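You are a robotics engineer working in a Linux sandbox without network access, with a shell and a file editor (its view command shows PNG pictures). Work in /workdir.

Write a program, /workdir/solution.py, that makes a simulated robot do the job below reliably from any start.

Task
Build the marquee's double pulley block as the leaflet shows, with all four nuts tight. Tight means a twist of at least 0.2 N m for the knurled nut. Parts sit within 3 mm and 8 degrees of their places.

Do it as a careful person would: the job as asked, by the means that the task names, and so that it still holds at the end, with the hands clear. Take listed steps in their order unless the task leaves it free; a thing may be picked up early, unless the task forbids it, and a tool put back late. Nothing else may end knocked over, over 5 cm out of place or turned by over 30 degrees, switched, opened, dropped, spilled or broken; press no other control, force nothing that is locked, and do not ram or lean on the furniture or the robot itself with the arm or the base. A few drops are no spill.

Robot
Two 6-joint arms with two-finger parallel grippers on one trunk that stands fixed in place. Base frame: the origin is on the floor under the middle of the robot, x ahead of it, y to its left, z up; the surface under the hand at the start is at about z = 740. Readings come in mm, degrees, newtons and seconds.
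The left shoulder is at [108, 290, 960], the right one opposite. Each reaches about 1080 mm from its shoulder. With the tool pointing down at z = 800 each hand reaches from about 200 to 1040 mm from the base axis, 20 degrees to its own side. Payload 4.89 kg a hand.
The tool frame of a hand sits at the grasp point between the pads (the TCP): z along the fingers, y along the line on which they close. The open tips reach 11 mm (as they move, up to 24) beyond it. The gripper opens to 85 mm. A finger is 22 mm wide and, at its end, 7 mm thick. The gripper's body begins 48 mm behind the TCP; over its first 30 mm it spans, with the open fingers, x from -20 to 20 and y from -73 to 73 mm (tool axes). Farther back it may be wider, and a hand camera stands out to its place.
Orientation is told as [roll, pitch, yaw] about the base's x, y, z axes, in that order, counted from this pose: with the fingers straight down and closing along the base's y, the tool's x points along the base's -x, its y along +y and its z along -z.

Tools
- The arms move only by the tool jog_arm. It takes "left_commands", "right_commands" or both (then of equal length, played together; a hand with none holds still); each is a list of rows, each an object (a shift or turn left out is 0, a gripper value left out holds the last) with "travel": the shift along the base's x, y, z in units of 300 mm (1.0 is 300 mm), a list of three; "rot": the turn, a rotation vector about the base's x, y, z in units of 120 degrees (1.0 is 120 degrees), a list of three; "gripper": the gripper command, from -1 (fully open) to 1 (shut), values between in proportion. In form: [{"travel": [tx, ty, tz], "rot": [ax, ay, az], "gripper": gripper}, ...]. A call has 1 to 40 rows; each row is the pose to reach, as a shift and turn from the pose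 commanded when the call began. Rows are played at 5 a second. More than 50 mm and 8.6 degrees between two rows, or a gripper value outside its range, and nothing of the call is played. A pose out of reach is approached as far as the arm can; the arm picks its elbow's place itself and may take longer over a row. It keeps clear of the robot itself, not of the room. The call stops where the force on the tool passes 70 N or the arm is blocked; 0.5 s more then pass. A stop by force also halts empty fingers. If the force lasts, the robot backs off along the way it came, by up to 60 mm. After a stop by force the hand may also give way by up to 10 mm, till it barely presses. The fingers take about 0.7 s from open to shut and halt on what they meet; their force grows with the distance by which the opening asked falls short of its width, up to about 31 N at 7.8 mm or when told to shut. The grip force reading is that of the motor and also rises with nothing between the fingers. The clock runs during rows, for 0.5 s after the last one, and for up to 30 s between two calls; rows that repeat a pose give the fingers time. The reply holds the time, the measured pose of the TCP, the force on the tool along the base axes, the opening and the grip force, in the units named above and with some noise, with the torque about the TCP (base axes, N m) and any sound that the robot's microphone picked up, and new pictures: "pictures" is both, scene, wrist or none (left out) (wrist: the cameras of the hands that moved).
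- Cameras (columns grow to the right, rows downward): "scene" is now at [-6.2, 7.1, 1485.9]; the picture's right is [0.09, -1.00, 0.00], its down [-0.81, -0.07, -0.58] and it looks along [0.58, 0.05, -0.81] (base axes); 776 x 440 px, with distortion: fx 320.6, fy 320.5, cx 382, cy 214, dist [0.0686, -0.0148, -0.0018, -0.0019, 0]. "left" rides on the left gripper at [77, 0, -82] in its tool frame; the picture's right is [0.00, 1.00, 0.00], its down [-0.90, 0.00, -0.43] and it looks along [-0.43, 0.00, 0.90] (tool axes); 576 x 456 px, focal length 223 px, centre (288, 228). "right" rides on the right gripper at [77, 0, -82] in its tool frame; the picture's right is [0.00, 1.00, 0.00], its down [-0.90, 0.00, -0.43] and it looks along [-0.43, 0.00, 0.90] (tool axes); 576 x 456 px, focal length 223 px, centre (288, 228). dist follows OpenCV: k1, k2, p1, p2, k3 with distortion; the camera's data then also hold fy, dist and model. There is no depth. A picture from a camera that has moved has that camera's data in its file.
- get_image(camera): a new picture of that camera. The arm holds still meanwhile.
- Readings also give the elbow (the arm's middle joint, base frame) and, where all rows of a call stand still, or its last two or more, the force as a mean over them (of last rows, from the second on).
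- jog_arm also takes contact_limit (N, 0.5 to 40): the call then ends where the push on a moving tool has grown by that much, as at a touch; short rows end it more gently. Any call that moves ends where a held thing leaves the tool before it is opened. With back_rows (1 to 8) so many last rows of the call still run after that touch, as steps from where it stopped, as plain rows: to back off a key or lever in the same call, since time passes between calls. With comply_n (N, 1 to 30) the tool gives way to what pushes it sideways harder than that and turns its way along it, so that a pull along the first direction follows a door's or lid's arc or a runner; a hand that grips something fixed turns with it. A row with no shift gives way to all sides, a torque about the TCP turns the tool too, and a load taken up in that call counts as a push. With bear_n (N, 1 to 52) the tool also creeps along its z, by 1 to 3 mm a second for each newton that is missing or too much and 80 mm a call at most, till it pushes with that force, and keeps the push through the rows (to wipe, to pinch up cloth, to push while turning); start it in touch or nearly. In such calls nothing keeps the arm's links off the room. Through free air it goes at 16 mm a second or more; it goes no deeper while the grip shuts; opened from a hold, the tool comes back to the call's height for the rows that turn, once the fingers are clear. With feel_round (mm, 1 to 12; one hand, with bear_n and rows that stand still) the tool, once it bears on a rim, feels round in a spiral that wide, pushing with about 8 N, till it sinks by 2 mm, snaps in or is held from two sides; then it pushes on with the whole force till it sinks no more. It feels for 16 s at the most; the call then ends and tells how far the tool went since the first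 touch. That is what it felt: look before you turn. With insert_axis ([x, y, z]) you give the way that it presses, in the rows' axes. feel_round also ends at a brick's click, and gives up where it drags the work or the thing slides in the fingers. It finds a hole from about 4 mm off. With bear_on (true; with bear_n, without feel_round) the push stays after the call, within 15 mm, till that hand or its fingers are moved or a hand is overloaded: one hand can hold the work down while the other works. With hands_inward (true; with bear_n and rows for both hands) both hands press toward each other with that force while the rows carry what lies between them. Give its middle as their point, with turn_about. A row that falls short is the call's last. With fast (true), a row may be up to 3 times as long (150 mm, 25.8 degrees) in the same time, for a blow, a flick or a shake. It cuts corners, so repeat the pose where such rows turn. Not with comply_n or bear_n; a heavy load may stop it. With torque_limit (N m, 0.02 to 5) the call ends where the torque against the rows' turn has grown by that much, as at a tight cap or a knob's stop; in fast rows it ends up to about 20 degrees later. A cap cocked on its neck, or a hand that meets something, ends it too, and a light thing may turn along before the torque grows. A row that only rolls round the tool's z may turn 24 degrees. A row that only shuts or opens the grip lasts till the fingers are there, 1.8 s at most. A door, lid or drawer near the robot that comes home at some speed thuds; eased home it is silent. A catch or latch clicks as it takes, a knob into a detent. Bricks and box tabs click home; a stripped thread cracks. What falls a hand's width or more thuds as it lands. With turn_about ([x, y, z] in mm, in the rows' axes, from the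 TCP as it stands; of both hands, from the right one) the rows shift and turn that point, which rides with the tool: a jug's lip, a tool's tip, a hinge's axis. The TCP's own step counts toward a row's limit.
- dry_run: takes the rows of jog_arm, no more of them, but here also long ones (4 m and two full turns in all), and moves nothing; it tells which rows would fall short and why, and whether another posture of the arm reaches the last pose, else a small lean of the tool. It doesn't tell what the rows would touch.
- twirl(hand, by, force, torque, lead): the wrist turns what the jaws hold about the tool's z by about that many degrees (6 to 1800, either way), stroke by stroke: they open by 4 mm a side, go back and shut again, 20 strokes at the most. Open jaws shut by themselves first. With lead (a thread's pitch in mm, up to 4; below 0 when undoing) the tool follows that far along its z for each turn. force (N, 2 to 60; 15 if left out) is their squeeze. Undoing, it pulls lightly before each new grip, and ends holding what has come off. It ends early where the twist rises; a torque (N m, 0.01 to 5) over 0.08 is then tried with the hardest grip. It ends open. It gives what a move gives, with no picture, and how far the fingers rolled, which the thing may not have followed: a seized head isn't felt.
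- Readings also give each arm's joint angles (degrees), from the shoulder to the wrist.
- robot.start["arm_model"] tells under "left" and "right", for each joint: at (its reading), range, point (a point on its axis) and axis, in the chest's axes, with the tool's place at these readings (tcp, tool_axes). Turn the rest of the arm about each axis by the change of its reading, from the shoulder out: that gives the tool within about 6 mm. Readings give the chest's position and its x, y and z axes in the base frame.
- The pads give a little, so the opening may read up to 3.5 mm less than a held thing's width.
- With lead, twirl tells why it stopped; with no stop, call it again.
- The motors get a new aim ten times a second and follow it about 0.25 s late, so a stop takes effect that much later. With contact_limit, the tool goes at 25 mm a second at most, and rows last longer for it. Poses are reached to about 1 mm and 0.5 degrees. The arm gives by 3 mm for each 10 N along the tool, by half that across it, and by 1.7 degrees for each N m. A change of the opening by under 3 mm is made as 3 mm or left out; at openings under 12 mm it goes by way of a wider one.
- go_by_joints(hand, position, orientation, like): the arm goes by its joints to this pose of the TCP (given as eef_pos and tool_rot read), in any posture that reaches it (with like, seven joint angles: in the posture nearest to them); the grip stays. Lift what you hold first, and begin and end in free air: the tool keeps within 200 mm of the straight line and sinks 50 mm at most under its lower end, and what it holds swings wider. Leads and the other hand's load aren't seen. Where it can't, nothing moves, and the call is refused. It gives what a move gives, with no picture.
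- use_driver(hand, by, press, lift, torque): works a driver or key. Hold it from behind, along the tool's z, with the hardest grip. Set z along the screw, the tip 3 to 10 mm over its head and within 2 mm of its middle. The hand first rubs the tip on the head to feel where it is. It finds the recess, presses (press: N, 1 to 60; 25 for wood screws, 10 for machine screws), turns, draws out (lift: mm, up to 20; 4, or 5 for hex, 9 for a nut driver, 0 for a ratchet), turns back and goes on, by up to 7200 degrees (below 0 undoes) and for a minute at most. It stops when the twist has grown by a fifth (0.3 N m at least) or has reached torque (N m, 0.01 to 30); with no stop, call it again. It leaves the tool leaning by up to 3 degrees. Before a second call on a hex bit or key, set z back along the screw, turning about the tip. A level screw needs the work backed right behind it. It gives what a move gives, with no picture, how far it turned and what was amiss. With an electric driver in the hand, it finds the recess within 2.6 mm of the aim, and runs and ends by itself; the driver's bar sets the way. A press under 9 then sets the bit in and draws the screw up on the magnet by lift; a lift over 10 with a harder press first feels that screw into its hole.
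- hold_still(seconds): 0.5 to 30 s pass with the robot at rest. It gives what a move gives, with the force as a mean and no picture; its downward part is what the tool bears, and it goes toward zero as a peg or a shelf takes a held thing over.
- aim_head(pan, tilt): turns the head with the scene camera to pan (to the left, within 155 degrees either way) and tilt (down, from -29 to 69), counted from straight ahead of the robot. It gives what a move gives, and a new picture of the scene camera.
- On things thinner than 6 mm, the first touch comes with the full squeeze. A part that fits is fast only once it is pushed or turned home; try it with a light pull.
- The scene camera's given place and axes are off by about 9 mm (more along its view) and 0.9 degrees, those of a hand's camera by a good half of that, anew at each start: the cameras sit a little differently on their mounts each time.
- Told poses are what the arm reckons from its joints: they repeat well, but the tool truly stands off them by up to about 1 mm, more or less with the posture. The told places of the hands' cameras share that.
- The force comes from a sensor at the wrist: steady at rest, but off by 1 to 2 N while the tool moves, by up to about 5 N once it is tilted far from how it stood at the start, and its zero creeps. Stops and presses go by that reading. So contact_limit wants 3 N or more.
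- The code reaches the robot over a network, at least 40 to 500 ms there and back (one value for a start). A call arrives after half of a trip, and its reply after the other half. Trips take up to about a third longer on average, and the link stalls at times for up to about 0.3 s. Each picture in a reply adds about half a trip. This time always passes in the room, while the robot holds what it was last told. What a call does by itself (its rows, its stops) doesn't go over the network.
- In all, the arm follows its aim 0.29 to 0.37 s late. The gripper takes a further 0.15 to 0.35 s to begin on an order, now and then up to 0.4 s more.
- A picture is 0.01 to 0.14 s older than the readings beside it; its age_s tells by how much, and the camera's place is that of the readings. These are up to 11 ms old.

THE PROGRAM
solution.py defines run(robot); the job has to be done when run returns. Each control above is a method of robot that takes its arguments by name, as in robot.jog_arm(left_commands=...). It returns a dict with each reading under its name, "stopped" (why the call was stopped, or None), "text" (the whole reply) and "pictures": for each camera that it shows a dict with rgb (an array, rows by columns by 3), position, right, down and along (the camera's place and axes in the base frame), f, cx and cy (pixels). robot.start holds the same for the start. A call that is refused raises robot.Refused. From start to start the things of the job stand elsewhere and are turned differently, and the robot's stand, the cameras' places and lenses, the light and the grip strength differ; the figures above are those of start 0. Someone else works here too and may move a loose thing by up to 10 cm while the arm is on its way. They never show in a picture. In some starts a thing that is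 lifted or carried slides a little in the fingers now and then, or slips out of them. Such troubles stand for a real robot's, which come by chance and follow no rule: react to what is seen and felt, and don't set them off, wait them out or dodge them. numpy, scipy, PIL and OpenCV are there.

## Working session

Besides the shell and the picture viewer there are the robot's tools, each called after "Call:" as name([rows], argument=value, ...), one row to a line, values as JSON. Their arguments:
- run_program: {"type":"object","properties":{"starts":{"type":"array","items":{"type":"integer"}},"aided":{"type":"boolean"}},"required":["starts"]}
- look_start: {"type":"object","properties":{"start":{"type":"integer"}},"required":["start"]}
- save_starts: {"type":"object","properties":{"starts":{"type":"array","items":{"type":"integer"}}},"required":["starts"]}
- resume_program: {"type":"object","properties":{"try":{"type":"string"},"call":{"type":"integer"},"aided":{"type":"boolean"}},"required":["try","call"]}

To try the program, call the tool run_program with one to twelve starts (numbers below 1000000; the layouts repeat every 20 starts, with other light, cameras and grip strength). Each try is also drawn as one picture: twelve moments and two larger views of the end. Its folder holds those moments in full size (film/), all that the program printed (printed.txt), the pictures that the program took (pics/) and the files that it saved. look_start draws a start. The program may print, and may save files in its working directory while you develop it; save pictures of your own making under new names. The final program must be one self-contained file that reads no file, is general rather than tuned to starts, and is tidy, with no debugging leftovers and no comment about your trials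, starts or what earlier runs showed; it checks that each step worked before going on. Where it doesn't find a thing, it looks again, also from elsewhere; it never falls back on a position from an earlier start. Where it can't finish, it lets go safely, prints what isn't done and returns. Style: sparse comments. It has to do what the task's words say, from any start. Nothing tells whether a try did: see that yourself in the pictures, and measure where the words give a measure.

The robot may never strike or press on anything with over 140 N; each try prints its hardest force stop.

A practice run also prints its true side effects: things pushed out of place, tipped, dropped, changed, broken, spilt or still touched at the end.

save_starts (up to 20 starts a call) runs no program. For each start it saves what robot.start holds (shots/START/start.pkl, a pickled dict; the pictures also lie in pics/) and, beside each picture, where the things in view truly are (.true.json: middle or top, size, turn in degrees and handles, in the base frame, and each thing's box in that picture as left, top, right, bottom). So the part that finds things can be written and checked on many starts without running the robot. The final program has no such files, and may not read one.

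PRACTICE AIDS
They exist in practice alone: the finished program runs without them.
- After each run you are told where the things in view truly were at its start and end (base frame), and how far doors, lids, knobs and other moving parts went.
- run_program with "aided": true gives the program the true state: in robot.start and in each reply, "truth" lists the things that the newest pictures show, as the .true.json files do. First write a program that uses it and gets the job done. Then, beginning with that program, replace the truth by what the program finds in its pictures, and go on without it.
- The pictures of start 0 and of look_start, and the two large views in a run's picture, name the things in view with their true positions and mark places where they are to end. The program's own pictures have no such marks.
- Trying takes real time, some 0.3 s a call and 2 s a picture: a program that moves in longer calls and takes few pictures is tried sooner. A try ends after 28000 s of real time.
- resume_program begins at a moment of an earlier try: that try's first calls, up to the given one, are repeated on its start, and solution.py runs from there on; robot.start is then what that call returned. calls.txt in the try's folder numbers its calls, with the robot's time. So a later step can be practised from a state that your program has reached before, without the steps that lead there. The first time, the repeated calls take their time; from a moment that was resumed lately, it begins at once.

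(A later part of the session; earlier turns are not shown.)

View /tmp/a.png

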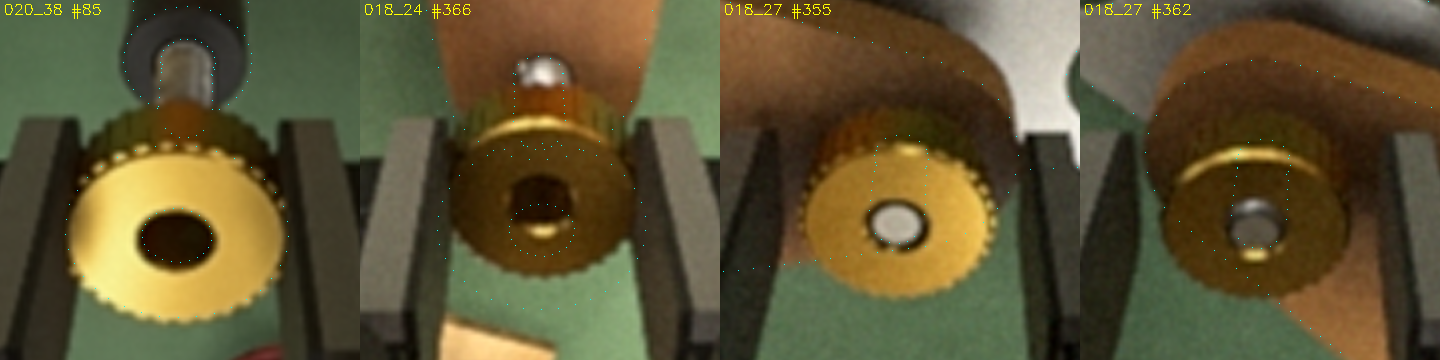

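```bash
cd /workdir && cat cfg.json && wc -l src/*.py && cat mk.py && cat src/f_build.py
```

```text
{}
  263 src/a_shapes.py
  192 src/b_view.py
  174 src/c_find.py
  157 src/d_bench.py
  134 src/e_arm.py
  654 src/f_build.py
 1574 total
import glob,sys
s=''.join(open(f).read() for f in sorted(glob.glob('/workdir/src/*.py')))
if 'final' in sys.argv:s=''.join(l for l in s.splitlines(True) if '# DEV' not in l)
else:s=s.replace('\nTABLE_Z =',"\nimport sys; sys.path.insert(0, '/workdir')\nfrom rec import Rec, log\n\nTABLE_Z =",1)
open('/workdir/solution.py','w').write(s);compile(s,'s','exec')
# ---------------------------------------------------------------- the job

SLEEVE_TOP, NUT_SEAT = 48.2, 61.4
# part, bolt, height of its foot over that of the block
STEPS = [(SLEEVE, 1, 12.0), (SLEEVE, 2, 12.0),
         (LARGE, 1, 12.0), (SMALL, 2, 12.0), (SPACER, 0, 12.0), (SPACER, 3, 12.0), (PLATE, 1, 28.7),
         (LARGE, 1, 32.7), (SMALL, 2, 32.7), (SPACER, 0, 32.7), (SPACER, 3, 32.7), (CHEEK, 1, 49.4),
         (NUT, 1, NUT_SEAT), (NUT, 2, NUT_SEAT), (NUT, 0, NUT_SEAT), (NUT, 3, NUT_SEAT)]
PITCH = 1.25
SNUG, TIGHT, AMPLE, FIRM = 0.12, 0.2, 0.28, 0.36
NUT_OPEN, HOLD_OPEN = 35.0, 56.0
CRUISE = TABLE_Z + 130
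BACK = frame((0, 0, -24))
PECKS = [(0, 0), (-1, 0), (1, 0), (0, 1), (0, -1), (-1.3, 1.3), (1.3, -1.3), (1.3, 1.3), (-1.3, -1.3), (-2.2, 0), (2.2, 0)]


def grip_width(kind, x=0.0):
    """The opening with the 22 mm wide pads centred at x."""
    return 2 * kind.half_width(np.clip(0.0, x - 11, x + 11))


def opening(kind, grip):
    return kind.height if abs(grip[2, 1]) > 0.9 else grip_width(kind, grip[0, 3])


def grips_on(thing):
    """Pairs of a tool pose in the part's frame and what speaks against it."""
    kind = thing.kind
    if not kind.round:
        tips = max(1.2 - max(0.0, thing.pose[2, 3] - TABLE_Z), kind.height - 10)
        places = (0, -8, 8, 25, 40) if kind is PLATE else (8, 0, -8, 25, 40)
        return [(frame((x, 0, tip_reach(grip_width(kind, x)) + tips), yaw) @ DOWN, 0.3 * i)
                for i, x in enumerate(places) for yaw in (0, 180)]
    r, h = kind.radius, kind.height
    across, endwise = (DOWN @ frame((0, 0, -tip_reach(width))) for width in (2 * r, h))
    if tilt_of(thing.pose) < 35:
        return [(frame((0, 0, max(2.5, h - 16)), yaw) @ across, 0) for yaw in range(0, 360, 10)]
    # A slanted grip can stand a lying ring up; the others only carry it to where there is room for that.
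    slanted = frame((min(r - 7.6, 4), 0, max(10.6, h - 20)), 180, 55) @ across
    others = [frame((min(r - 1.5, 8), 0, h / 2), 180, 90) @ across]
    others += [frame((min(r - 1.5, 8), y, h / 2), 180, 90) @ frame(yaw=90) @ endwise for y in (0, 6, -6)]
    return [(end @ grip, 0 if grip is slanted else 7 + abs(grip[1, 3]) / 6)
            for grip in [slanted] + others for end in (np.eye(4), frame((0, 0, h), roll=180))]


class Builder:
    def __init__(self, robot):
        self.robot, self.bench = robot, Bench()
        self.arms = [Arm(robot, "left"), Arm(robot, "right")]
        self.lost, self.tried_on, self.twists = {}, None, {}

    def steps_left(self):
        return STEPS[len(self.bench.block.parts) if self.bench.block else 0:]

    def park(self, arm):
        if np.linalg.norm((arm.pose - arm.home)[:3, 3]) > 15:
            arm.travel(arm.home, CRUISE + 20)

    def move(self, arm, goal, **options):
        for other in self.arms:
            if other is not arm and not other.bearing:
                self.park(other)
        arm.travel(goal, CRUISE, **options)

    def look_from(self, arm, at, yaw=0.0, pitch=0.0):
        pose = arm.within_reach(frame(at, yaw, pitch) @ DOWN)
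        leaflet = self.bench.leaflet
        while leaflet and leaflet.distance(carry(pose, hand_points(85))).min() < 20:
            pose = frame(-20 * leaflet.pose[:3, 0]) @ pose
        self.move(arm, pose, width=None if arm.held else 85)
        return arm.look()

    def arm_for(self, point):
        return min(self.arms, key=lambda a: abs(a.stretch(point) - 520) - 150 * (apart(a.pose, a.home) > 15)
                   - 500 * a.reaches(point))

    # -------- looking round

    def survey(self, arm):
        bench, side = self.bench, arm.side
        views = [self.look_from(arm, (x, y * side, TABLE_Z + 190), pitch=pitch)
                 for x, y, pitch in ((380, 360, 12), (620, 330, -20), (620, 60, -20), (380, 80, 12))]
        for view in views:
            bench.floor.add(view)
        bench.leaflet = bench.floor.leaflet()
        sightings = [(view, thing) for view in views for thing in spot_all(view)]
        if not sightings:
            raise Trouble("no parts are to be seen")
        x, y = np.median([thing.pose[:2, 3] for _, thing in sightings], 0)
        at = np.array([np.clip(x, 420, 560), side * np.clip(side * y, 0, 300), TABLE_Z + 160])
        for turn in (-100, 0, 100):
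            views.append(self.look_from(arm, at, arm.easy_yaw(at) + turn))
            sightings += [(views[-1], thing) for thing in spot_all(views[-1])]
        things = calibrate(arm, views, sightings)
        log("CAL", arm.name, as_step(arm.mount), arm.table, len(things))  # DEV
        return views, things

    def take_stock(self):
        bench = self.bench
        surveys = [self.survey(arm) for arm in self.arms[::-1]]
        views = [view for own, _ in surveys for view in own]
        bench.floor = Floor()
        for view in views:
            bench.floor.add(view)
        bench.leaflet = bench.floor.leaflet()
        things = [thing for _, own in surveys for thing in own]
        for thing in sorted(things, key=lambda t: (t.kind is not BASE, t.kind.round, -t.score)):
            bench.enter(thing)
        for view in views:
            bench.update(view)
        if not self.search(BASE, 1, np.array([600, 0])):
            raise Trouble("the bolted cheek isn't to be seen")

    def examine(self, kind, points, feet):
        """Looks from three sides for a fallen part near some points, at these heights over the table."""
        bench, at = self.bench, np.r_[np.mean(points, 0)[:2], CRUISE + 10]
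        arm = self.arm_for(at)
        views = [self.look_from(arm, at, arm.easy_yaw(at) + turn) for turn in (-70, 0, 70)]
        if kind.round:
            found = hunt(views, kind, points, feet, bench.solids())
        else:
            found = hunt_flat(views, kind, at, feet)
        log("EXAMINE", kind.name, at, *((found.middle, tilt_of(found.pose), found.score) if found else ()))  # DEV
        if found and found.score > 0.6:
            standing = kind.round and tilt_of(found.pose) < 0.1
            bench.loose.append(Thing(kind, found.pose) if standing else found)

    def search(self, kind, count, near):
        """Looks over the table and on what lies there, outward from a point, till so many parts of a kind are known."""
        bench, examined = self.bench, []

        def done():
            return len(bench.all_of(kind)) >= count

        def scan(spot):
            at = np.r_[spot, TABLE_Z + 150]
            view = self.look_from(self.arm_for(at), at)
            for point in bench.strangers(view) * (kind is not BASE):
                if not done() and len(examined) < 10 and all(np.linalg.norm(point - p) > 30 for p in examined):
                    examined.append(point)
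                    self.examine(kind, [point], (0, 14))
            bench.update(view)

        spots = [np.array(spot, float) for spot in product((400, 600, 780), range(-480, 601, 180))]
        tops = [top for top in bench.tops() if kind is not BASE]
        looks = [(np.linalg.norm(spot - near[:2]), scan, (spot,)) for spot in [near[:2] + (30, 0)] + spots]
        looks += [(np.linalg.norm(points[:, :2] - near[:2], axis=1).min() + 200, self.examine, (kind, points, feet))
                  for points, feet in tops]
        for _, look, arguments in sorted(looks, key=lambda each: each[0]):
            if not done():
                look(*arguments)
        return done()

    # -------- planning

    def rate(self, arm, tool, width, solids):
        """How good a pose of the hand is: its clearance in mm, up to 8, less a little for strain."""
        if not arm.can_take(tool):
            return -np.inf
        strain = abs(arm.twist(tool)) / 100 + max(0.0, abs(arm.stretch(tool[:3, 3]) - 560) - 230) / 30
        sunk = max(0.0, arm.table - carry(tool, hand_points(width))[:, 2].min())
        way = [tool, tool @ BACK] if tilt_of(tool) > 20 else [tool]
        return min(clearance(pose, width, solids, 8.0) for pose in way) - strain - 5 * sunk

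    def plan(self, thing, goal, arms):
        """The best (rating, arm, grip) to take a thing and bring it to the goal, if there is one."""
        kind, plans = thing.kind, []
        grips, solids = grips_on(thing), self.bench.solids(but=thing)
        for arm in arms:
            taking, laying = (
                np.array([self.rate(arm, pose @ grip, opening(kind, grip) + 10, solids) - cost for grip, cost in grips])
                for pose in (thing.pose, thing.pose if goal is None else goal))
            laying = laying.max() if kind.round else laying
            both = np.minimum(taking, laying) + 0.2 * (taking + laying)
            plans.append((both.max(), arm, grips[both.argmax()][0]))
        return max(plans, key=lambda p: p[0])

    def uncover(self, kind):
        """Seeks what has been lost and, if none is known, a part of this kind, also under the drilled cheek."""
        bench = self.bench
        for lost, near in list(self.lost.items()):
            self.search(lost, sum(step[0] is lost for step in self.steps_left()), near)
            del self.lost[lost]
        for cheek in bench.all_of(CHEEK):
            if not bench.all_of(kind) and tilt_of(cheek.pose) > 3:
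                self.shift(cheek, lambda pose: cheek.at(pose).distance(cheek.middle) > 90)
                self.search(kind, 1, cheek.middle)
        if not any(self.search(kind, 1, bench.block.middle) for _ in range(2)):
            raise Impasse(f"no {kind.name} is to be found")

    def choose(self, kind, goal):
        """The arm and the part to use. Stands up what has fallen, clears the way or hands a part over where needed."""
        bench = self.bench
        for tries in range(8):
            self.uncover(kind)
            fallen = [thing for thing in bench.loose if isinstance(thing, Ring)]
            plans = [(*self.plan(thing, None if fallen else goal, self.arms), thing) for thing in fallen or bench.all_of(kind)]
            rating, arm, grip, thing = max(plans, key=lambda p: p[0] + (apart(p[1].pose, p[1].home) > 15))
            log("plans", [(round(float(p[0]), 1), p[1].name, p[3].pose[:3, 3]) for p in plans])  # DEV
            in_way = [other for other in bench.loose if other is not thing and rating > -np.inf
                      and clearance(thing.pose @ grip, opening(thing.kind, grip) + 6, [other], 1.0) < -1.5]
            if in_way and tries < 2:
                self.shift(in_way[0])
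            elif fallen:
                self.shift(thing)
            elif rating == -np.inf:
                self.shift(thing, lambda pose: self.plan(thing.at(pose), goal, self.arms)[0] > 0)
            else:
                return arm, thing
        raise Trouble(f"no hand can bring a {kind.name} to its place")

    # -------- taking

    def find_again(self, view, thing):
        kind, others = thing.kind, [s for s in self.bench.solids(but=thing) if s.distance(thing.pose[:3, 3]) < 90]
        if isinstance(thing, Ring):
            fit = refine(thing, [view], (0.2, 0.2, 0.2, 0.1, 0.1, 0.01), others, NARROW)
            fit.pose, fit.score = thing.pose, fit.score + 0.15
        elif kind.round:
            foot = view.arm.table if thing.pose[2, 3] < TABLE_Z + 4 else thing.pose[2, 3]
            rough = match(view, kind, thing.pose[:2, 3], 8, foot, most=1)
            fit = refine((rough or [thing])[0], [view], STANDING, others, NARROW)
        else:
            fit = refine(thing, [view], LOOSE, ranges=WIDE)
        log("found", kind.name, as_step(fit.pose), fit.score, fit.share)  # DEV
        if fit.score < 0.6 or fit.share < 0.4 or is_gone(view, fit):
            self.lost[kind] = thing.middle
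            self.bench.forget(thing)
            raise Trouble(f"the {kind.name} is no longer where it was seen")
        thing.pose = fit.pose

    def take(self, arm, thing, goal=None):
        kind, bench, fallen = thing.kind, self.bench, isinstance(thing, Ring)
        grasp = thing.pose @ self.plan(thing, goal, [arm])[2]
        over = frame((*(thing.middle if fallen else grasp[:3, 3])[:2], max(CRUISE, grasp[2, 3] + 35)), yaw_of(grasp))
        self.move(arm, over @ DOWN, width=85 if fallen else min(85, grip_width(kind) + 30))
        view = arm.look()
        bench.update(view)
        self.find_again(view, thing)
        rating, _, grip = self.plan(thing, goal, [arm])
        if rating == -np.inf:
            raise Trouble(f"the {arm.name} hand doesn't reach the {kind.name}")
        width = opening(kind, grip)
        self.move(arm, thing.pose @ grip @ BACK, width=width + (10 if rating > 0 else 6))
        if not fallen:
            self.find_again(arm.look(), thing)
        grasp = thing.pose @ grip
        if apart(grasp @ BACK, arm.aim) > 1:
            arm.go(grasp @ BACK)
        if arm.lower(grasp, 6) > 2:
            self.lost[kind] = thing.middle
            bench.forget(thing)
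            raise Trouble(f"the fingers met something beside the {kind.name}")
        arm.grip(0)
        bench.forget(thing)
        if abs(arm.width - width + 0.3) > 2 + fallen:
            self.lost[kind] = thing.middle
            raise Trouble(f"the fingers closed to {arm.width:.1f} mm on what should be a {kind.name}")
        held = arm.held = thing.at(inverse(arm.pose) @ thing.pose)
        arm.held_width = arm.width
        if not kind.round:
            self.measure_held(arm, [arm.look()])
            return
        held.pose[1, 3] -= held.middle[1]
        if held.pose[2, 2] > 0:
            held.pose = held.pose @ frame((0, 0, kind.height), roll=180)

    def measure_held(self, arm, views):
        held = arm.held
        fits = [refine(held.at(view.tool @ held.pose), [view], STANDING if held.kind.round else LOOSE) for view in views]
        step = as_step(inverse(views[-1].tool @ held.pose) @ fits[-1].pose)
        log("held", as_step(DOWN @ held.pose), "+", step, "q", *[f.score for f in fits], fits[0].share)  # DEV
        if min(fit.score for fit in fits) < 0.45 or held.kind.round and np.linalg.norm(step[:3]) > 1.8:
            raise Trouble(f"the {held.kind.name} doesn't sit in the fingers as it should")
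        held.pose = held.pose @ nudge(step * (0.5 if held.kind.round else 1.0))

    def let_go(self, arm):
        if arm.squeezing or arm.held:
            arm.grip(arm.width + 9)
        arm.held, arm.bearing = None, False
        if arm.aim[2, 3] < CRUISE - 1:
            arm.go(raised(arm.aim, CRUISE - arm.aim[2, 3]), stride=30)

    def place_for(self, arm, suits):
        """The held part at the nearest free place of the table that suits, or None."""
< truncated lines 300-375 >
...efore, bench.block.pose) < 15 and abs(wrap(yaw_of(before) - yaw_of(bench.block.pose))) < 10:
                return
        else:
            middle = carry(before, (27, 0, 200))
            for step in ((40, 0, 0), (0, 120, 0), (0, -120, 0), (-80, 0, 0)):
                if bench.locate_block([self.look_from(arm, middle + step)], maybe):
                    break
        raise Trouble("the block isn't where it was")

    def gap_under(self, view, part):
        """How far over its seat a part sits on its bolt, or None if it isn't there."""
        block, kind = self.bench.block, part.kind
        seat = block.pose @ part.pose
        model = Ring(kind, seat) if kind.round and kind is not NUT else part
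        play = (0.01, 0.01, 3, 0.01, 0.01, 0.01) if kind.round else (0.1, 0.1, 3, 1, 2, 0.3)
        for gaps in (np.arange(0, 10, 3), np.arange(12, BOLT_TOP + 2 - part.pose[2, 3], 3)):
            fit = max((refine(model.at(raised(seat, gap)), [view], play, [block]) for gap in gaps), key=lambda f: f.score)
            eased = refine(fit, [view], (0.3, 0.3, 0.3, 0.01, 0.01, 0.01), [block], NARROW)
            log("GAP", as_step(inverse(seat) @ fit.pose), fit.score, eased.score, fit.share)  # DEV
            if max(fit.score, eased.score) > (0.59 if kind is NUT else 0.66) and fit.share > 0.4:
                return fit.pose[2, 3] - seat[2, 3]
        return None

    def thread_on(self, arm, part):
        """Brings the held part down over the bolts to its seat."""
        bench, kind = self.bench, part.kind
        seat, turn = part.pose[2, 3], np.eye(4)
        if kind.round:
            turns = [frame(yaw=yaw) for yaw in range(0, 360, 10)]
            tools = [bench.block.pose @ part.pose @ t @ inverse(arm.held.pose) for t in turns]
            middle = carry(bench.block.pose, (27, 0, 0))
            turn = turns[np.argmax([self.rate(arm, tool, arm.width + 10, bench.solids())
                                    - np.linalg.norm((carry(tool, CAMERA_AT) - middle)[:2]) / 50 for tool in tools])]

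        def tool_at(height, shift=(0, 0)):
            pose = bench.block.pose @ raised(part.pose, height - seat) @ turn @ inverse(arm.held.pose)
            return pose @ frame((*shift, 0))

        self.tried_on = part
        self.move(arm, tool_at(BOLT_TOP + 25, (0, 0 if kind.round else 70)), stride=30)
        views = []
        for side in (0,) if kind.round else (70, -70):
            arm.go(arm.within_reach(tool_at(BOLT_TOP + (8 if kind.round else 12), (0, side))), stride=25)
            views.append(arm.look())
        self.measure_held(arm, views)
        self.find_block(arm, views)
        arm.go(tool_at(BOLT_TOP + 8), tool_at(BOLT_TOP + 2.5), stride=20)
        shift = self.pass_rim(arm, tool_at, BOLT_TOP)
        if kind in (LARGE, SMALL, PLATE):
            if arm.lower(tool_at(SLEEVE_TOP + 2.5, shift), 7) > 2:
                raise Trouble(f"the {kind.name} stuck on the way down")
            shift = self.pass_rim(arm, tool_at, SLEEVE_TOP, shift)
        left = arm.lower(tool_at(BOLT_TOP - 8 if kind is NUT else seat, shift), 7)
        log("SEAT", kind.name, left)  # DEV
        if left > 3:
            raise Trouble(f"the {kind.name} stuck on the way down")

    def pass_rim(self, arm, tool_at, height, centre=(0, 0)):
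        """Tries round a centre till the held part slips over a rim at this height. Gives the shift that did it."""
        free = arm.force[2]
        for i, shift in enumerate(np.add(PECKS, centre)):
            if i:
                arm.go(raised(arm.aim, 6), tool_at(height + 2.5, shift), stride=3)
            arm.go(tool_at(height - 3.5, shift), stride=1.5)
            log("PROBE", arm.held.kind.name, height, shift, arm.force[2] - free, as_step(inverse(arm.aim) @ arm.pose))  # DEV
            if arm.force[2] - free < 3.5:
                return shift
        raise Trouble(f"the {arm.held.kind.name} didn't go on")

    def inspect(self, part):
        """Looks at a part's place on the block. Gives the arm that looked and the gap under the part."""
        at = np.r_[(self.bench.block.pose @ part.pose)[:2, 3], CRUISE]
        arm = max(self.arms, key=lambda a: (a.reaches(at), -np.linalg.norm(a.pose[:3, 3] - at)))
        for turn in (None, -50, 50):
            there = turn is None and np.linalg.norm(arm.pose[:3, 3] - at) < 45
            view = arm.look() if there else self.look_from(arm, at, arm.easy_yaw(at) + (turn or 0))
            self.find_block(arm, [view], part)
            gap = self.gap_under(view, part)
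            if gap is not None:
                break
        return arm, gap

    def fit(self, part):
        bench, kind = self.bench, part.kind
        log("=====", kind.name, part.pose[:3, 3])  # DEV
        allowed = 5.0 if kind.round and kind is not NUT else 2.8
        arm, gap = self.inspect(part) if self.tried_on is part else (None, None)
        self.tried_on = None if gap is None else part
        if gap is None or gap > (9.5 if kind is NUT else allowed):
            goal = bench.block.pose @ part.pose
            arm, thing = self.choose(kind, goal) if gap is None else (arm, part.at(raised(goal, gap)))
            self.take(arm, thing, goal)
            self.thread_on(arm, part)
        if kind is NUT:
            self.run_down(arm, part)
        self.let_go(arm)
        gap = self.inspect(part)[1]
        if gap is None or gap > allowed:
            raise Trouble(f"the {kind.name} isn't on its seat")
        bench.block.parts.append(part)

    # -------- nuts

    def nut_gap(self, arm, nut):
        view = arm.look()
        self.find_block(arm, [view])
        gap = self.gap_under(view, nut)
        if gap is None:
            raise Trouble("the nut isn't to be seen on its bolt")
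        return gap

    def nut_grasp(self, nut, gap=0.0):
        return carry(self.bench.block.pose @ nut.pose, (0, 0, tip_reach(grip_width(NUT)) + 3 + max(gap, 0.0)))

    def stroke(self, arm, point, solids, longest):
        """The twist to begin at and the length of the longest stroke that keeps the hand clear."""
        twists = np.arange(-150, 151, 10)
        room = [clearance(arm.twisted(point, twist), NUT_OPEN, solids, 40.0) for twist in twists]
        for count in range(longest // 10, 3, -1):
            windows = [(min(room[i - count:i + 1]) - abs(twists[i] - 5 * count) / 50, twists[i])
                       for i in range(count, len(twists))]
            if max(windows)[0] > 8:
                log("stroke", max(windows), count)  # DEV
                return max(windows)[1], 10 * count
        raise Trouble("there is no room to turn the nut")

    def run_down(self, arm, nut):
        """Spins the nut down, with a light grip, to its seat."""
        arm.grip(NUT_OPEN)
        arm.held, seated = None, False
        for _ in range(4):
            gap = self.nut_gap(arm, nut)
            if gap < (2.0 if seated else 1.0):
                return
            first, length = self.stroke(arm, self.nut_grasp(nut), self.bench.solids(but=self.bench.block), 290)
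            gap = min(gap + 0.3, 7.4)
            while gap > 0.1:
                arm.roll(arm.twist(arm.aim) - first, NUT_OPEN)
                start = arm.twisted(self.nut_grasp(nut, gap), first)
                if np.linalg.norm((start - arm.aim)[:3, 3]) > 0.7:
                    arm.lower(start, 6)
                sink = min(gap, length / 360 * PITCH)
                arm.roll(sink / PITCH * 360, grip_width(NUT) - 3, sink, torque_limit=SNUG)
                seated = arm.stopped
                gap = 0.0 if seated else gap - sink
            arm.grip(NUT_OPEN)
        raise Trouble("the nut doesn't run down")

    def square_up(self):
        """Lays the block crosswise and in the open, unless it lies so, where a hand can work on either end."""
        bench = self.bench

        def handy(pose):
            ends = sorted(carry(pose, [(BOLTS[0], 0, 0), (BOLTS[3], 0, 0)]), key=lambda end: -end[1])
            middle = np.mean(ends, 0)
            return (abs(abs(yaw_of(pose)) - 90) < 25 and abs(middle[1]) < 160
                    and all(arm.reaches(point, 50) for arm, end in zip(self.arms, ends) for point in (end, middle))
                    and (not bench.leaflet or bench.leaflet.distance(ends).min() > 80))

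        if handy(bench.block.pose):
            return
        places = bench.floor.free_places(PLATE, bench.solids(but=bench.block), bench.block.pose[:3, 3],
                                         [np.copysign(90, yaw_of(bench.block.pose))], 25)
        goal = next((pose for pose in places if all(handy(frame(step) @ pose) for step in ((15, 15, 0), (15, -15, 0)))), None)
        if goal is None:
            return
        grips = [raised(grip, 42) for grip, _ in grips_on(bench.block)[:2]]
        _, arm, grip = max(((sum(self.rate(arm, pose @ grip, 75, bench.solids(but=bench.block))
                                 for pose in (bench.block.pose, goal)), arm, grip)
                            for arm in self.arms for grip in grips), key=lambda way: way[0])
        self.move(arm, raised(bench.block.pose @ grip, 60), width=78)
        self.find_block(arm, [arm.look()])
        arm.go(raised(bench.block.pose @ grip, 30))
        if arm.lower(bench.block.pose @ grip, 6) > 2:
            raise Trouble("the fingers met something beside the block")
        arm.grip(0)
        arm.go(raised(arm.aim, 22), raised(goal @ grip, 22), stride=12)
        bench.block.pose = arm.pose @ inverse(grip)
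        if not arm.stopped:
            arm.lower(raised(arm.aim, arm.table - bench.block.pose[2, 3] - 1), 6, stride=3)
        bench.block.pose[2, 3] = arm.table
        arm.grip(78)
        self.let_go(arm)
        if not bench.locate_block([arm.look()]) or not handy(bench.block.pose):
            raise Trouble("the block didn't come to lie crosswise")

    def hold_pose(self, end, kind):
        """The pose, leaning outward, and the opening to hold an end bolt's nut or the cheek under it."""
        outward = np.sign(BOLTS[end])
        width, height = (grip_width(NUT), 73) if kind is NUT else (grip_width(CHEEK, BOLTS[end] - outward), 54)
        tips = frame((BOLTS[end] - 4 * outward, 0, height), 90 - 90 * outward, 45)
        return self.bench.block.pose @ tips @ DOWN @ frame((0, 0, -tip_reach(width))), width

    def hold(self, arm, end, kind):
        """Takes hold of the block; of a nut too lightly to undo it."""
        pose, width = self.hold_pose(end, kind)
        if arm.bearing:
            arm.grip(HOLD_OPEN)
        arm.bearing = True
        if arm.lower(pose, 7) > 2:
            raise Trouble("the fingers met something beside the block")
        arm.grip(width - 4 if kind is NUT else 0)
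        if abs(arm.width - width) > 3:
            raise Trouble("the holding hand didn't get hold of the block")

    def twist_hard(self, arm, first):
        """Turns a nut by small steps, till it is firm or the fingers have slipped on it. Gives the highest twist."""
        idle, readings = arm.moment[2], []
        arm.grip(0)
        while len(readings) < 14 and max(readings, default=idle) - idle < FIRM:
            arm.jog([np.array([0, 0, 0, 0, 0, -4.0])])
            readings.append(arm.moment[2])
        on_nut = abs(arm.width - grip_width(NUT)) < 2 and np.linalg.norm(arm.force[:2]) < 12
        arm.roll(arm.twist(arm.aim) - first, NUT_OPEN)
        log("X TWISTS", np.array(readings), idle, arm.moment[2], on_nut)  # DEV
        if not on_nut:
            raise Trouble("the hand met something else while it turned a nut")
        return max(readings) - (idle + arm.moment[2]) / 2

    def tighten(self, arm, nut, holder, end):
        """Tightens a nut and gives the twist that it took."""
        solids = self.bench.solids(but=self.bench.block) + [Boxes(holder.pose, hand_boxes(HOLD_OPEN))]
        first, length = self.stroke(arm, self.nut_grasp(nut), solids, 240)
        self.move(arm, arm.twisted(self.nut_grasp(nut, 20), first), width=NUT_OPEN)
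        self.nut_gap(arm, nut)
        if arm.lower(arm.twisted(self.nut_grasp(nut), first), 6) > 2:
            raise Trouble("the fingers met something beside the nut")
        for _ in range(600 // length):
            arm.roll(length, 0, step=12, torque_limit=SNUG)
            seated = arm.stopped
            arm.roll(arm.twist(arm.aim) - first, NUT_OPEN)
            if seated:
                break
        twist = self.twist_hard(arm, first)
        if twist < SNUG:
            raise Trouble("a nut doesn't come to its seat")
        if twist < AMPLE:
            # Weak fingers slip early. The nut turns on more easily while the cheek under it is held.
            self.hold(holder, end, CHEEK)
            arm.roll(15, 0, step=5)
            arm.roll(arm.twist(arm.aim) - first, NUT_OPEN)
            self.hold(holder, end, NUT)
            twist = self.twist_hard(arm, first)
        self.let_go(arm)
        return twist

    def loose_nuts(self):
        return [bolt for bolt in range(len(BOLTS)) if self.twists.get(bolt, 0.0) < TIGHT]

    def tighten_pair(self, bolts, end):
        """Tightens the nuts on two bolts, while the other hand holds the far end."""
        bolts = [bolt for bolt in bolts if bolt in self.loose_nuts()]
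        if not bolts:
            return
        log("===== tighten", end)  # DEV
        self.square_up()
        arm, holder = sorted(self.arms, key=lambda a: a.side * BOLTS[end] * self.bench.block.pose[1, 0])
        self.move(holder, raised(self.hold_pose(end, NUT)[0], 35), width=HOLD_OPEN)
        self.find_block(holder, [holder.look()])
        holder.go(raised(self.hold_pose(end, NUT)[0], 20))
        self.hold(holder, end, NUT)
        for bolt in bolts:
            self.twists[bolt] = self.tighten(arm, Thing(NUT, frame((BOLTS[bolt], 0, NUT_SEAT))), holder, end)

    def build(self):
        self.attempt(self.take_stock)
        self.robot.stock()  # DEV
        for kind, bolt, seat in self.steps_left():
            self.attempt(self.fit, Thing(kind, frame((BOLTS[bolt], 0, seat))))
        if len(self.bench.block.parts) < 16: return  # DEV
        for bolts, end in [((1, 0), 3), ((2, 3), 0)] * 2:
            self.attempt(self.tighten_pair, bolts, end)
        self.robot.after(globals())  # DEV

    def withdraw(self):
        for arm in self.arms:
            self.park(arm)


def run(robot):
    robot = Rec(robot)  # DEV
    builder = Builder(robot)
    robot.watch(builder, globals())  # DEV
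    for task in (builder.build, lambda: builder.attempt(builder.withdraw)):
        try:
            task()
        except Impasse as reason:
            print(f"Stopped: {reason}.")
    for kind, bolt, _ in builder.steps_left():
        print(f"Not done: {kind.name} on bolt {bolt + 1}.")
    for bolt, twist in sorted(builder.twists.items()):
        print(f"The nut on bolt {bolt + 1} took a twist of {twist:.2f} N m.")
    for bolt in builder.loose_nuts():
        print(f"Not done: tightening the nut on bolt {bolt + 1}.")
```

```bash
cd /workdir && sed -n 298,378p src/f_build.py; cat src/e_arm.py; cat rec.py
```

```text
    def set_down(self, arm, suits=lambda pose: True):
        bench, held = self.bench, arm.held
        height = BOLT_TOP + 25
        if arm.lower(raised(arm.aim, max(1.0, arm.table + height - (arm.aim @ held.pose)[2, 3])), 12) > 3:
            self.give_up(arm)
            raise Trouble(f"the {held.kind.name} doesn't come up")
        for _ in range(4):
            laid = self.place_for(arm, suits) or self.place_for(arm, lambda pose: True)
            if laid is None:
                break
            tool = laid.pose @ inverse(held.pose)
            self.move(arm, raised(tool, height), stride=30)
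            bench.update(arm.look())
            if min(s.distance(carry(laid.pose, held.kind.rims[:, :3] * (1, 1, 0.2))).min() for s in bench.solids()) > 8:
                arm.go(raised(tool, 30), stride=20)
                arm.lower(raised(tool, -4), 5, stride=3)
                bench.loose.append(laid)
                self.let_go(arm)
                return
        self.give_up(arm)
        raise Trouble(f"there is no free place for the {held.kind.name}")

    def give_up(self, arm):
        """Lowers the held part till it rests on something, and lets go of it."""
        self.lost[arm.held.kind] = arm.pose[:3, 3]
        if not arm.has_lost():
            arm.lower(raised(arm.aim, arm.table - (arm.aim @ arm.held.pose)[2, 3]), 5)
        self.let_go(arm)

    def shift(self, thing, suits=lambda pose: True):
        rating, arm, _ = self.plan(thing, None, self.arms)
        if rating == -np.inf:
            raise Impasse(f"no hand reaches the {thing.kind.name}")
        self.take(arm, thing)
        self.set_down(arm, suits)

    def free_hands(self):
        for arm in sorted(self.arms, key=lambda a: a.bearing):
            if arm.held:
                arm.grip(0)
                (self.give_up if arm.has_lost() else self.set_down)(arm)
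            if arm.bearing:
                self.park(self.arms[arm is self.arms[0]])
            self.let_go(arm)

    def attempt(self, step, *arguments):
        for tries_left in range(9, -1, -1):
            try:
                self.free_hands()
                return step(*arguments)
            except (Trouble, self.robot.Refused) as trouble:
                log("TROUBLE", trouble)  # DEV
                if not tries_left:
                    raise Impasse(trouble) from None
                print(f"Trying again: {trouble}.")

    # -------- fitting

    def find_block(self, arm, views, maybe=None):
        """Fits the block to the views. If it isn't there, seeks it from higher up, and the step must begin anew."""
        bench, before = self.bench, self.bench.block.pose
        if bench.locate_block(views, maybe):
            if apart(before, bench.block.pose) < 15 and abs(wrap(yaw_of(before) - yaw_of(bench.block.pose))) < 10:
                return
        else:
            middle = carry(before, (27, 0, 200))
            for step in ((40, 0, 0), (0, 120, 0), (0, -120, 0), (-80, 0, 0)):
                if bench.locate_block([self.look_from(arm, middle + step)], maybe):
                    break
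        raise Trouble("the block isn't where it was")

    def gap_under(self, view, part):
        """How far over its seat a part sits on its bolt, or None if it isn't there."""
        block, kind = self.bench.block, part.kind
        seat = block.pose @ part.pose
        model = Ring(kind, seat) if kind.round and kind is not NUT else part
        play = (0.01, 0.01, 3, 0.01, 0.01, 0.01) if kind.round else (0.1, 0.1, 3, 1, 2, 0.3)
        for gaps in (np.arange(0, 10, 3), np.arange(12, BOLT_TOP + 2 - part.pose[2, 3], 3)):
            fit = max((refine(model.at(raised(seat, gap)), [view], play, [block]) for gap in gaps), key=lambda f: f.score)
            eased = refine(fit, [view], (0.3, 0.3, 0.3, 0.01, 0.01, 0.01), [block], NARROW)
# ---------------------------------------------------------------- arms

class Trouble(Exception):
    """A step didn't work out, and may be tried again."""


class Impasse(Exception):
    """The job can't go on."""


class Arm:
    def __init__(self, robot, name):
        self.robot, self.name = robot, name
        self.side = 1 if name == "left" else -1
        self.shoulder = np.array([60.0, 420.0 * self.side])
        self.home = frame((400, 520 * self.side, 1020)) @ DOWN
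        self.mount, self.table = np.eye(4), TABLE_Z
        self.held, self.held_width, self.bearing = None, 0.0, False
        self.note(robot.start)
        self.aim = self.pose

    def note(self, reply):
        roll, pitch, yaw = reply[self.name + "_tool_rot"]
        self.pose = frame(reply[self.name + "_eef_pos"], yaw, pitch, roll) @ DOWN
        self.force = np.array(reply.get(self.name + "_mean force", reply[self.name + "_contact_force"]), float)
        self.moment = np.array(reply[self.name + "_moment"], float)
        self.width = reply[self.name + "_grip_width"]
        self.squeezing = reply[self.name + "_gripper_force"] > 2
        self.stopped = reply["stopped"]
        return reply

    def has_lost(self):
        return self.held is not None and abs(self.width - self.held_width) > 5

    def stretch(self, point):
        return np.linalg.norm(point[..., :2] - self.shoulder, axis=-1)

    def reaches(self, point, spare=0.0):
        return (self.stretch(point) > 265 + spare) & (self.stretch(point) < 880 - spare)

    def can_take(self, tool):
        """Whether the arm reaches a pose with its wrist in range and well over the table."""
        wrist = carry(tool, (0, 0, -242))
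        outward = tool[:2, 2] @ (wrist[:2] - self.shoulder) / self.stretch(wrist)
        return (self.reaches(wrist) and self.reaches(tool[:3, 3], -60) and abs(self.twist(tool)) < 160
                and tilt_of(tool) < 58 and wrist[2] - 100 * outward > TABLE_Z + 155)

    def within_reach(self, pose):
        out, pose = self.stretch(pose[:3, 3]), pose.copy()
        pose[:2, 3] = self.shoulder + (pose[:2, 3] - self.shoulder) * np.clip(out, 270, 875) / out
        return pose

    def easy_yaw(self, point):
        """The yaw at which the wrist stands in the middle of its range."""
        dx, dy = point[:2] - self.shoulder
        return np.degrees(np.arctan2(dy, dx) + self.side * np.arcsin(min(1.0, 133 / np.hypot(dx, dy))))

    def twist(self, pose):
        return wrap(yaw_of(pose) - self.easy_yaw(pose[:3, 3]))

    def twisted(self, point, twist):
        return frame(point, self.easy_yaw(point) + twist) @ DOWN

    def jog(self, steps, width=None, **options):
        """Plays rows of a shift and a turn from the aim, and keeps track of where that leaves the aim."""
        rows = [{"travel": (step[:3] / 300).tolist(), "rot": (step[3:] / 120).tolist()} for step in steps]
        if width is not None:
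            rows[0]["gripper"] = float(np.clip(1 - width / 42.5, -1, 1))
        self.note(self.robot.jog_arm(**{self.name + "_commands": rows}, **options))
        goal = nudge(np.r_[0, 0, 0, steps[-1][3:]]) @ self.aim
        goal[:3, 3] = self.aim[:3, 3] + steps[-1][:3]
        off = as_step(inverse(goal) @ self.pose)
        loaded = np.linalg.norm(self.force) > 3.5 and np.linalg.norm(off[:3]) < 15 and not self.stopped
        self.aim = goal if loaded else goal @ nudge(off * np.where(abs(off) > 1.3, 1.0, 0.25))
        if width is None and self.has_lost():
            raise Trouble(f"the {self.held.kind.name} left the fingers")

    def go(self, *poses, width=None, stride=45.0, rest=2, **options):
        """Moves in straight lines through the poses, then stands for rest rows."""
        path, last = [], self.aim
        for pose in poses:
            shift = pose[:3, 3] - last[:3, 3]
            turn = as_step(pose @ inverse(last))[3:]
            count = max(1, int(np.ceil(max(np.linalg.norm(shift) / stride, np.linalg.norm(turn) / 7.8))))
            for part in np.arange(1, count + 1) / count:
                between = nudge(np.r_[0, 0, 0, part * turn]) @ last
                between[:3, 3] = last[:3, 3] + part * shift
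                path.append(between)
            last = pose
        while path:
            piece, path = path[:22], path[22:]
            piece += [last] * (0 if path else rest)
            steps = [np.r_[(pose - self.aim)[:3, 3], as_step(pose @ inverse(self.aim))[3:]] for pose in piece]
            self.jog(steps, width, **options)
            if self.stopped:
                return

    def grip(self, width):
        self.jog([np.zeros(6)] * 3, width)

    def roll(self, angle, width, sink=0.0, step=24.0, **options):
        """Sets the grip, then turns clockwise about the vertical while sinking. Gives the angle reached."""
        before = self.twist(self.pose)
        parts = np.linspace(0, 1, int(np.ceil(abs(angle) / step)) + 1)
        self.jog([part * np.array([0, 0, -sink, 0, 0, -angle]) for part in [*parts, 1]], width, fast=step > 8, **options)
        return before - self.twist(self.pose)

    def travel(self, goal, height, **options):
        """Goes up to a height, across, with the wrist turning within its range, and to the goal."""
        start, end = self.aim[:3, 3], goal[:3, 3]
        yaws = [self.easy_yaw(pose[:3, 3]) + self.twist(pose) for pose in (self.aim, goal)]
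        start, end = np.r_[start[:2], max(height, start[2])], np.r_[end[:2], max(height, end[2])]
        way = [raised(self.aim, start[2] - self.aim[2, 3])] * bool(start[2] > self.aim[2, 3] + 1)
        count = int(max(abs(yaws[1] - yaws[0]) / 90, np.linalg.norm(end - start) / 180)) + 1
        for part in np.arange(1, count) / count:
            way.append(self.within_reach(frame(start + part * (end - start), np.interp(part, (0, 1), yaws)) @ DOWN))
        way += [raised(goal, end[2] - goal[2, 3])] * bool(end[2] > goal[2, 3] + 1)
        self.go(*way, goal, **options)
        if np.linalg.norm((goal - self.pose)[:3, 3]) > 12:
            raise Trouble(f"the {self.name} hand was stopped on its way ({self.stopped})")

    def lower(self, goal, limit, stride=5.0):
        """Goes on to the goal unless the hand meets something. Gives the distance that is left."""
        left = np.inf
        while True:
            self.go(goal, stride=stride, contact_limit=limit)
            before, left = left, np.linalg.norm((goal - self.pose)[:3, 3])
            if not self.stopped or left < 1.2 or left > before - 0.7:
                return left

    def look(self):
        return View(self, self.robot.get_image(camera=self.name)["pictures"][self.name])


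# dev only: logs every call of the robot
import pickle,time,numpy as np,cv2
LOG=open('log.txt','a',buffering=1)
np.set_printoptions(suppress=True,precision=2,linewidth=200)
def log(*a):print(*[round(float(x),2) if isinstance(x,(float,np.floating)) else x for x in a],file=LOG)
def dump(b):
    n=b.bench;T=lambda t:t and (t.kind.name,t.pose)
    return dict(lost={k.name:v for k,v in b.lost.items()},arms={a.name:(a.mount,a.table,T(a.held)) for a in b.arms},loose=[T(t) for t in n.loose],block=n.block and (n.block.pose,[T(p) for p in n.block.parts]),rack=n.rack and n.rack.pose,leaflet=n.leaflet and (n.leaflet.pose,n.leaflet.half_width),bare=np.packbits(n.floor.bare))
class Rec:
    def __init__(s,robot,n=0):
        s._r=robot;s.start=robot.start;s.Refused=robot.Refused;s.n=n;s.t0=time.time();s.f=open('calls.pkl','wb');s.b=None
    def watch(s,b,G):
        import json
        s.b=b;s.G=G;s.cfg=cfg=json.load(open('/workdir/cfg.json'))
        if 'steps' in cfg:del G['STEPS'][cfg['steps']:]
        if 'hook' in cfg:exec(open('/workdir/'+cfg['hook']).read(),dict(G,builder=b,cfg=cfg))
        if 'try' not in cfg:return
        f=open('/workdir/runs/'+cfg['try']+'/calls.pkl','rb')
        while True:
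            c=pickle.load(f)
            if c[0]>cfg['call'] and 'state' in c[3]:break
        st=c[3]['state'];s.n=cfg['call'];K={k.name:k for k in G.values() if isinstance(k,G['Kind'])};b=s.b.bench
        T=lambda t:t and G['Ring' if K[t[0]].round and G['tilt_of'](t[1])>2 else 'Thing'](K[t[0]],t[1])
        b.loose=[T(t) for t in st['loose']];b.block=G['Block'](st['block'][0]);b.block.parts=[T(t) for t in st['block'][1]]
        b.rack=G['Boxes'](st['rack'],G['REST']);b.leaflet=G['Leaflet'](*st['leaflet']);b.floor.bare=np.unpackbits(st['bare'])[:b.floor.bare.size].reshape(b.floor.bare.shape)>0
        for a in s.b.arms:a.mount,a.table,h=st['arms'][a.name];a.held=T(h);a.held_width=a.width
        s.b.lost={K[k]:v for k,v in st.get('lost',{}).items()}
        pickle.dump((s.n,'start',{},{k:v for k,v in s.start.items() if k!='pictures'}),s.f)
        s.b.take_stock=lambda:exec(cfg.get('do',''),dict(G,builder=s.b))
    def check(s,arm):pass
    def after(s,G):
        if 'after' in s.cfg:exec(open('/workdir/'+s.cfg['after']).read(),dict(G,builder=s.b))
    def stock(s):
        n=s.b.bench
        log('STOCK',{k:sum(t.kind.name==k for t in n.loose) for k in sorted({t.kind.name for t in n.loose})},'leaflet',n.leaflet and (n.leaflet.pose[:2,3],n.leaflet.pose[1,0].round(2),round(n.leaflet.half_width)))
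        im=np.dstack([n.floor.white*120,n.floor.bare*120,n.floor.bare*0]).astype(np.uint8)
        for t in n.solids():
            for h in(3,18):im[t.distance(n.floor.grid+(0,0,h))<0,2]=255
        cv2.imwrite('floor.png',im[::-1,::-1])
    def __getattr__(s,name):
        def call(**kw):
            s.n+=1
            try:r=getattr(s._r,name)(**kw)
            except s.Refused as e:log(f'  #{s.n} REFUSED',name,e);raise
            d={k:v for k,v in r.items() if k!='pictures'}
            if name=='get_image' and s.b:d['state']=dump(s.b)
            pickle.dump((s.n,name,kw,d),s.f);s.f.flush()
            if name=='get_image':log(f'  #{s.n} pic',kw['camera'],*[(t['name'][:7],t['centre'],t['yaw']) for t in r.get('truth',[]) if t['name'][:4] in('knur','bolt') and t['centre'][2]>770]);return r
            if name=='dry_run':log(f'  #{s.n} dry',r['text']);return r
            h='left' if 'left_commands' in kw or kw.get('hand')=='left' else 'right'
            rows=kw.get(h+'_commands');o={k[:4]:v for k,v in kw.items() if 'commands' not in k and k!='hand'}
            extra=[l for l in r['text'].split('\n') if not l.startswith(('time','left_','right_','left joints','right joints','chest','head','truth','stopped'))]
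            c=lambda v:','.join(f'{x:g}' for x in np.round(v,2))
            log(f"  #{s.n} {r.get('time'):.0f}s/{time.time()-s.t0:.0f} {name[:3]} {h[0]}",len(rows) if rows else '',c(np.round(np.array(rows[-1].get('travel',[0,0,0]))*300,1)) if rows else '',o or '','->',c(r[h+'_eef_pos']),c(r[h+'_tool_rot']),'F',c(r.get(h+'_mean force',r[h+'_contact_force'])),'M',c(r[h+'_moment']),'w',r[h+'_grip_width'],round(r[h+'_gripper_force']),(r['stopped'] or '').replace('the force on the tool changed by as much as was asked','CONTACT').split('; the commanded')[0],extra or '')
            return r
        return call
```

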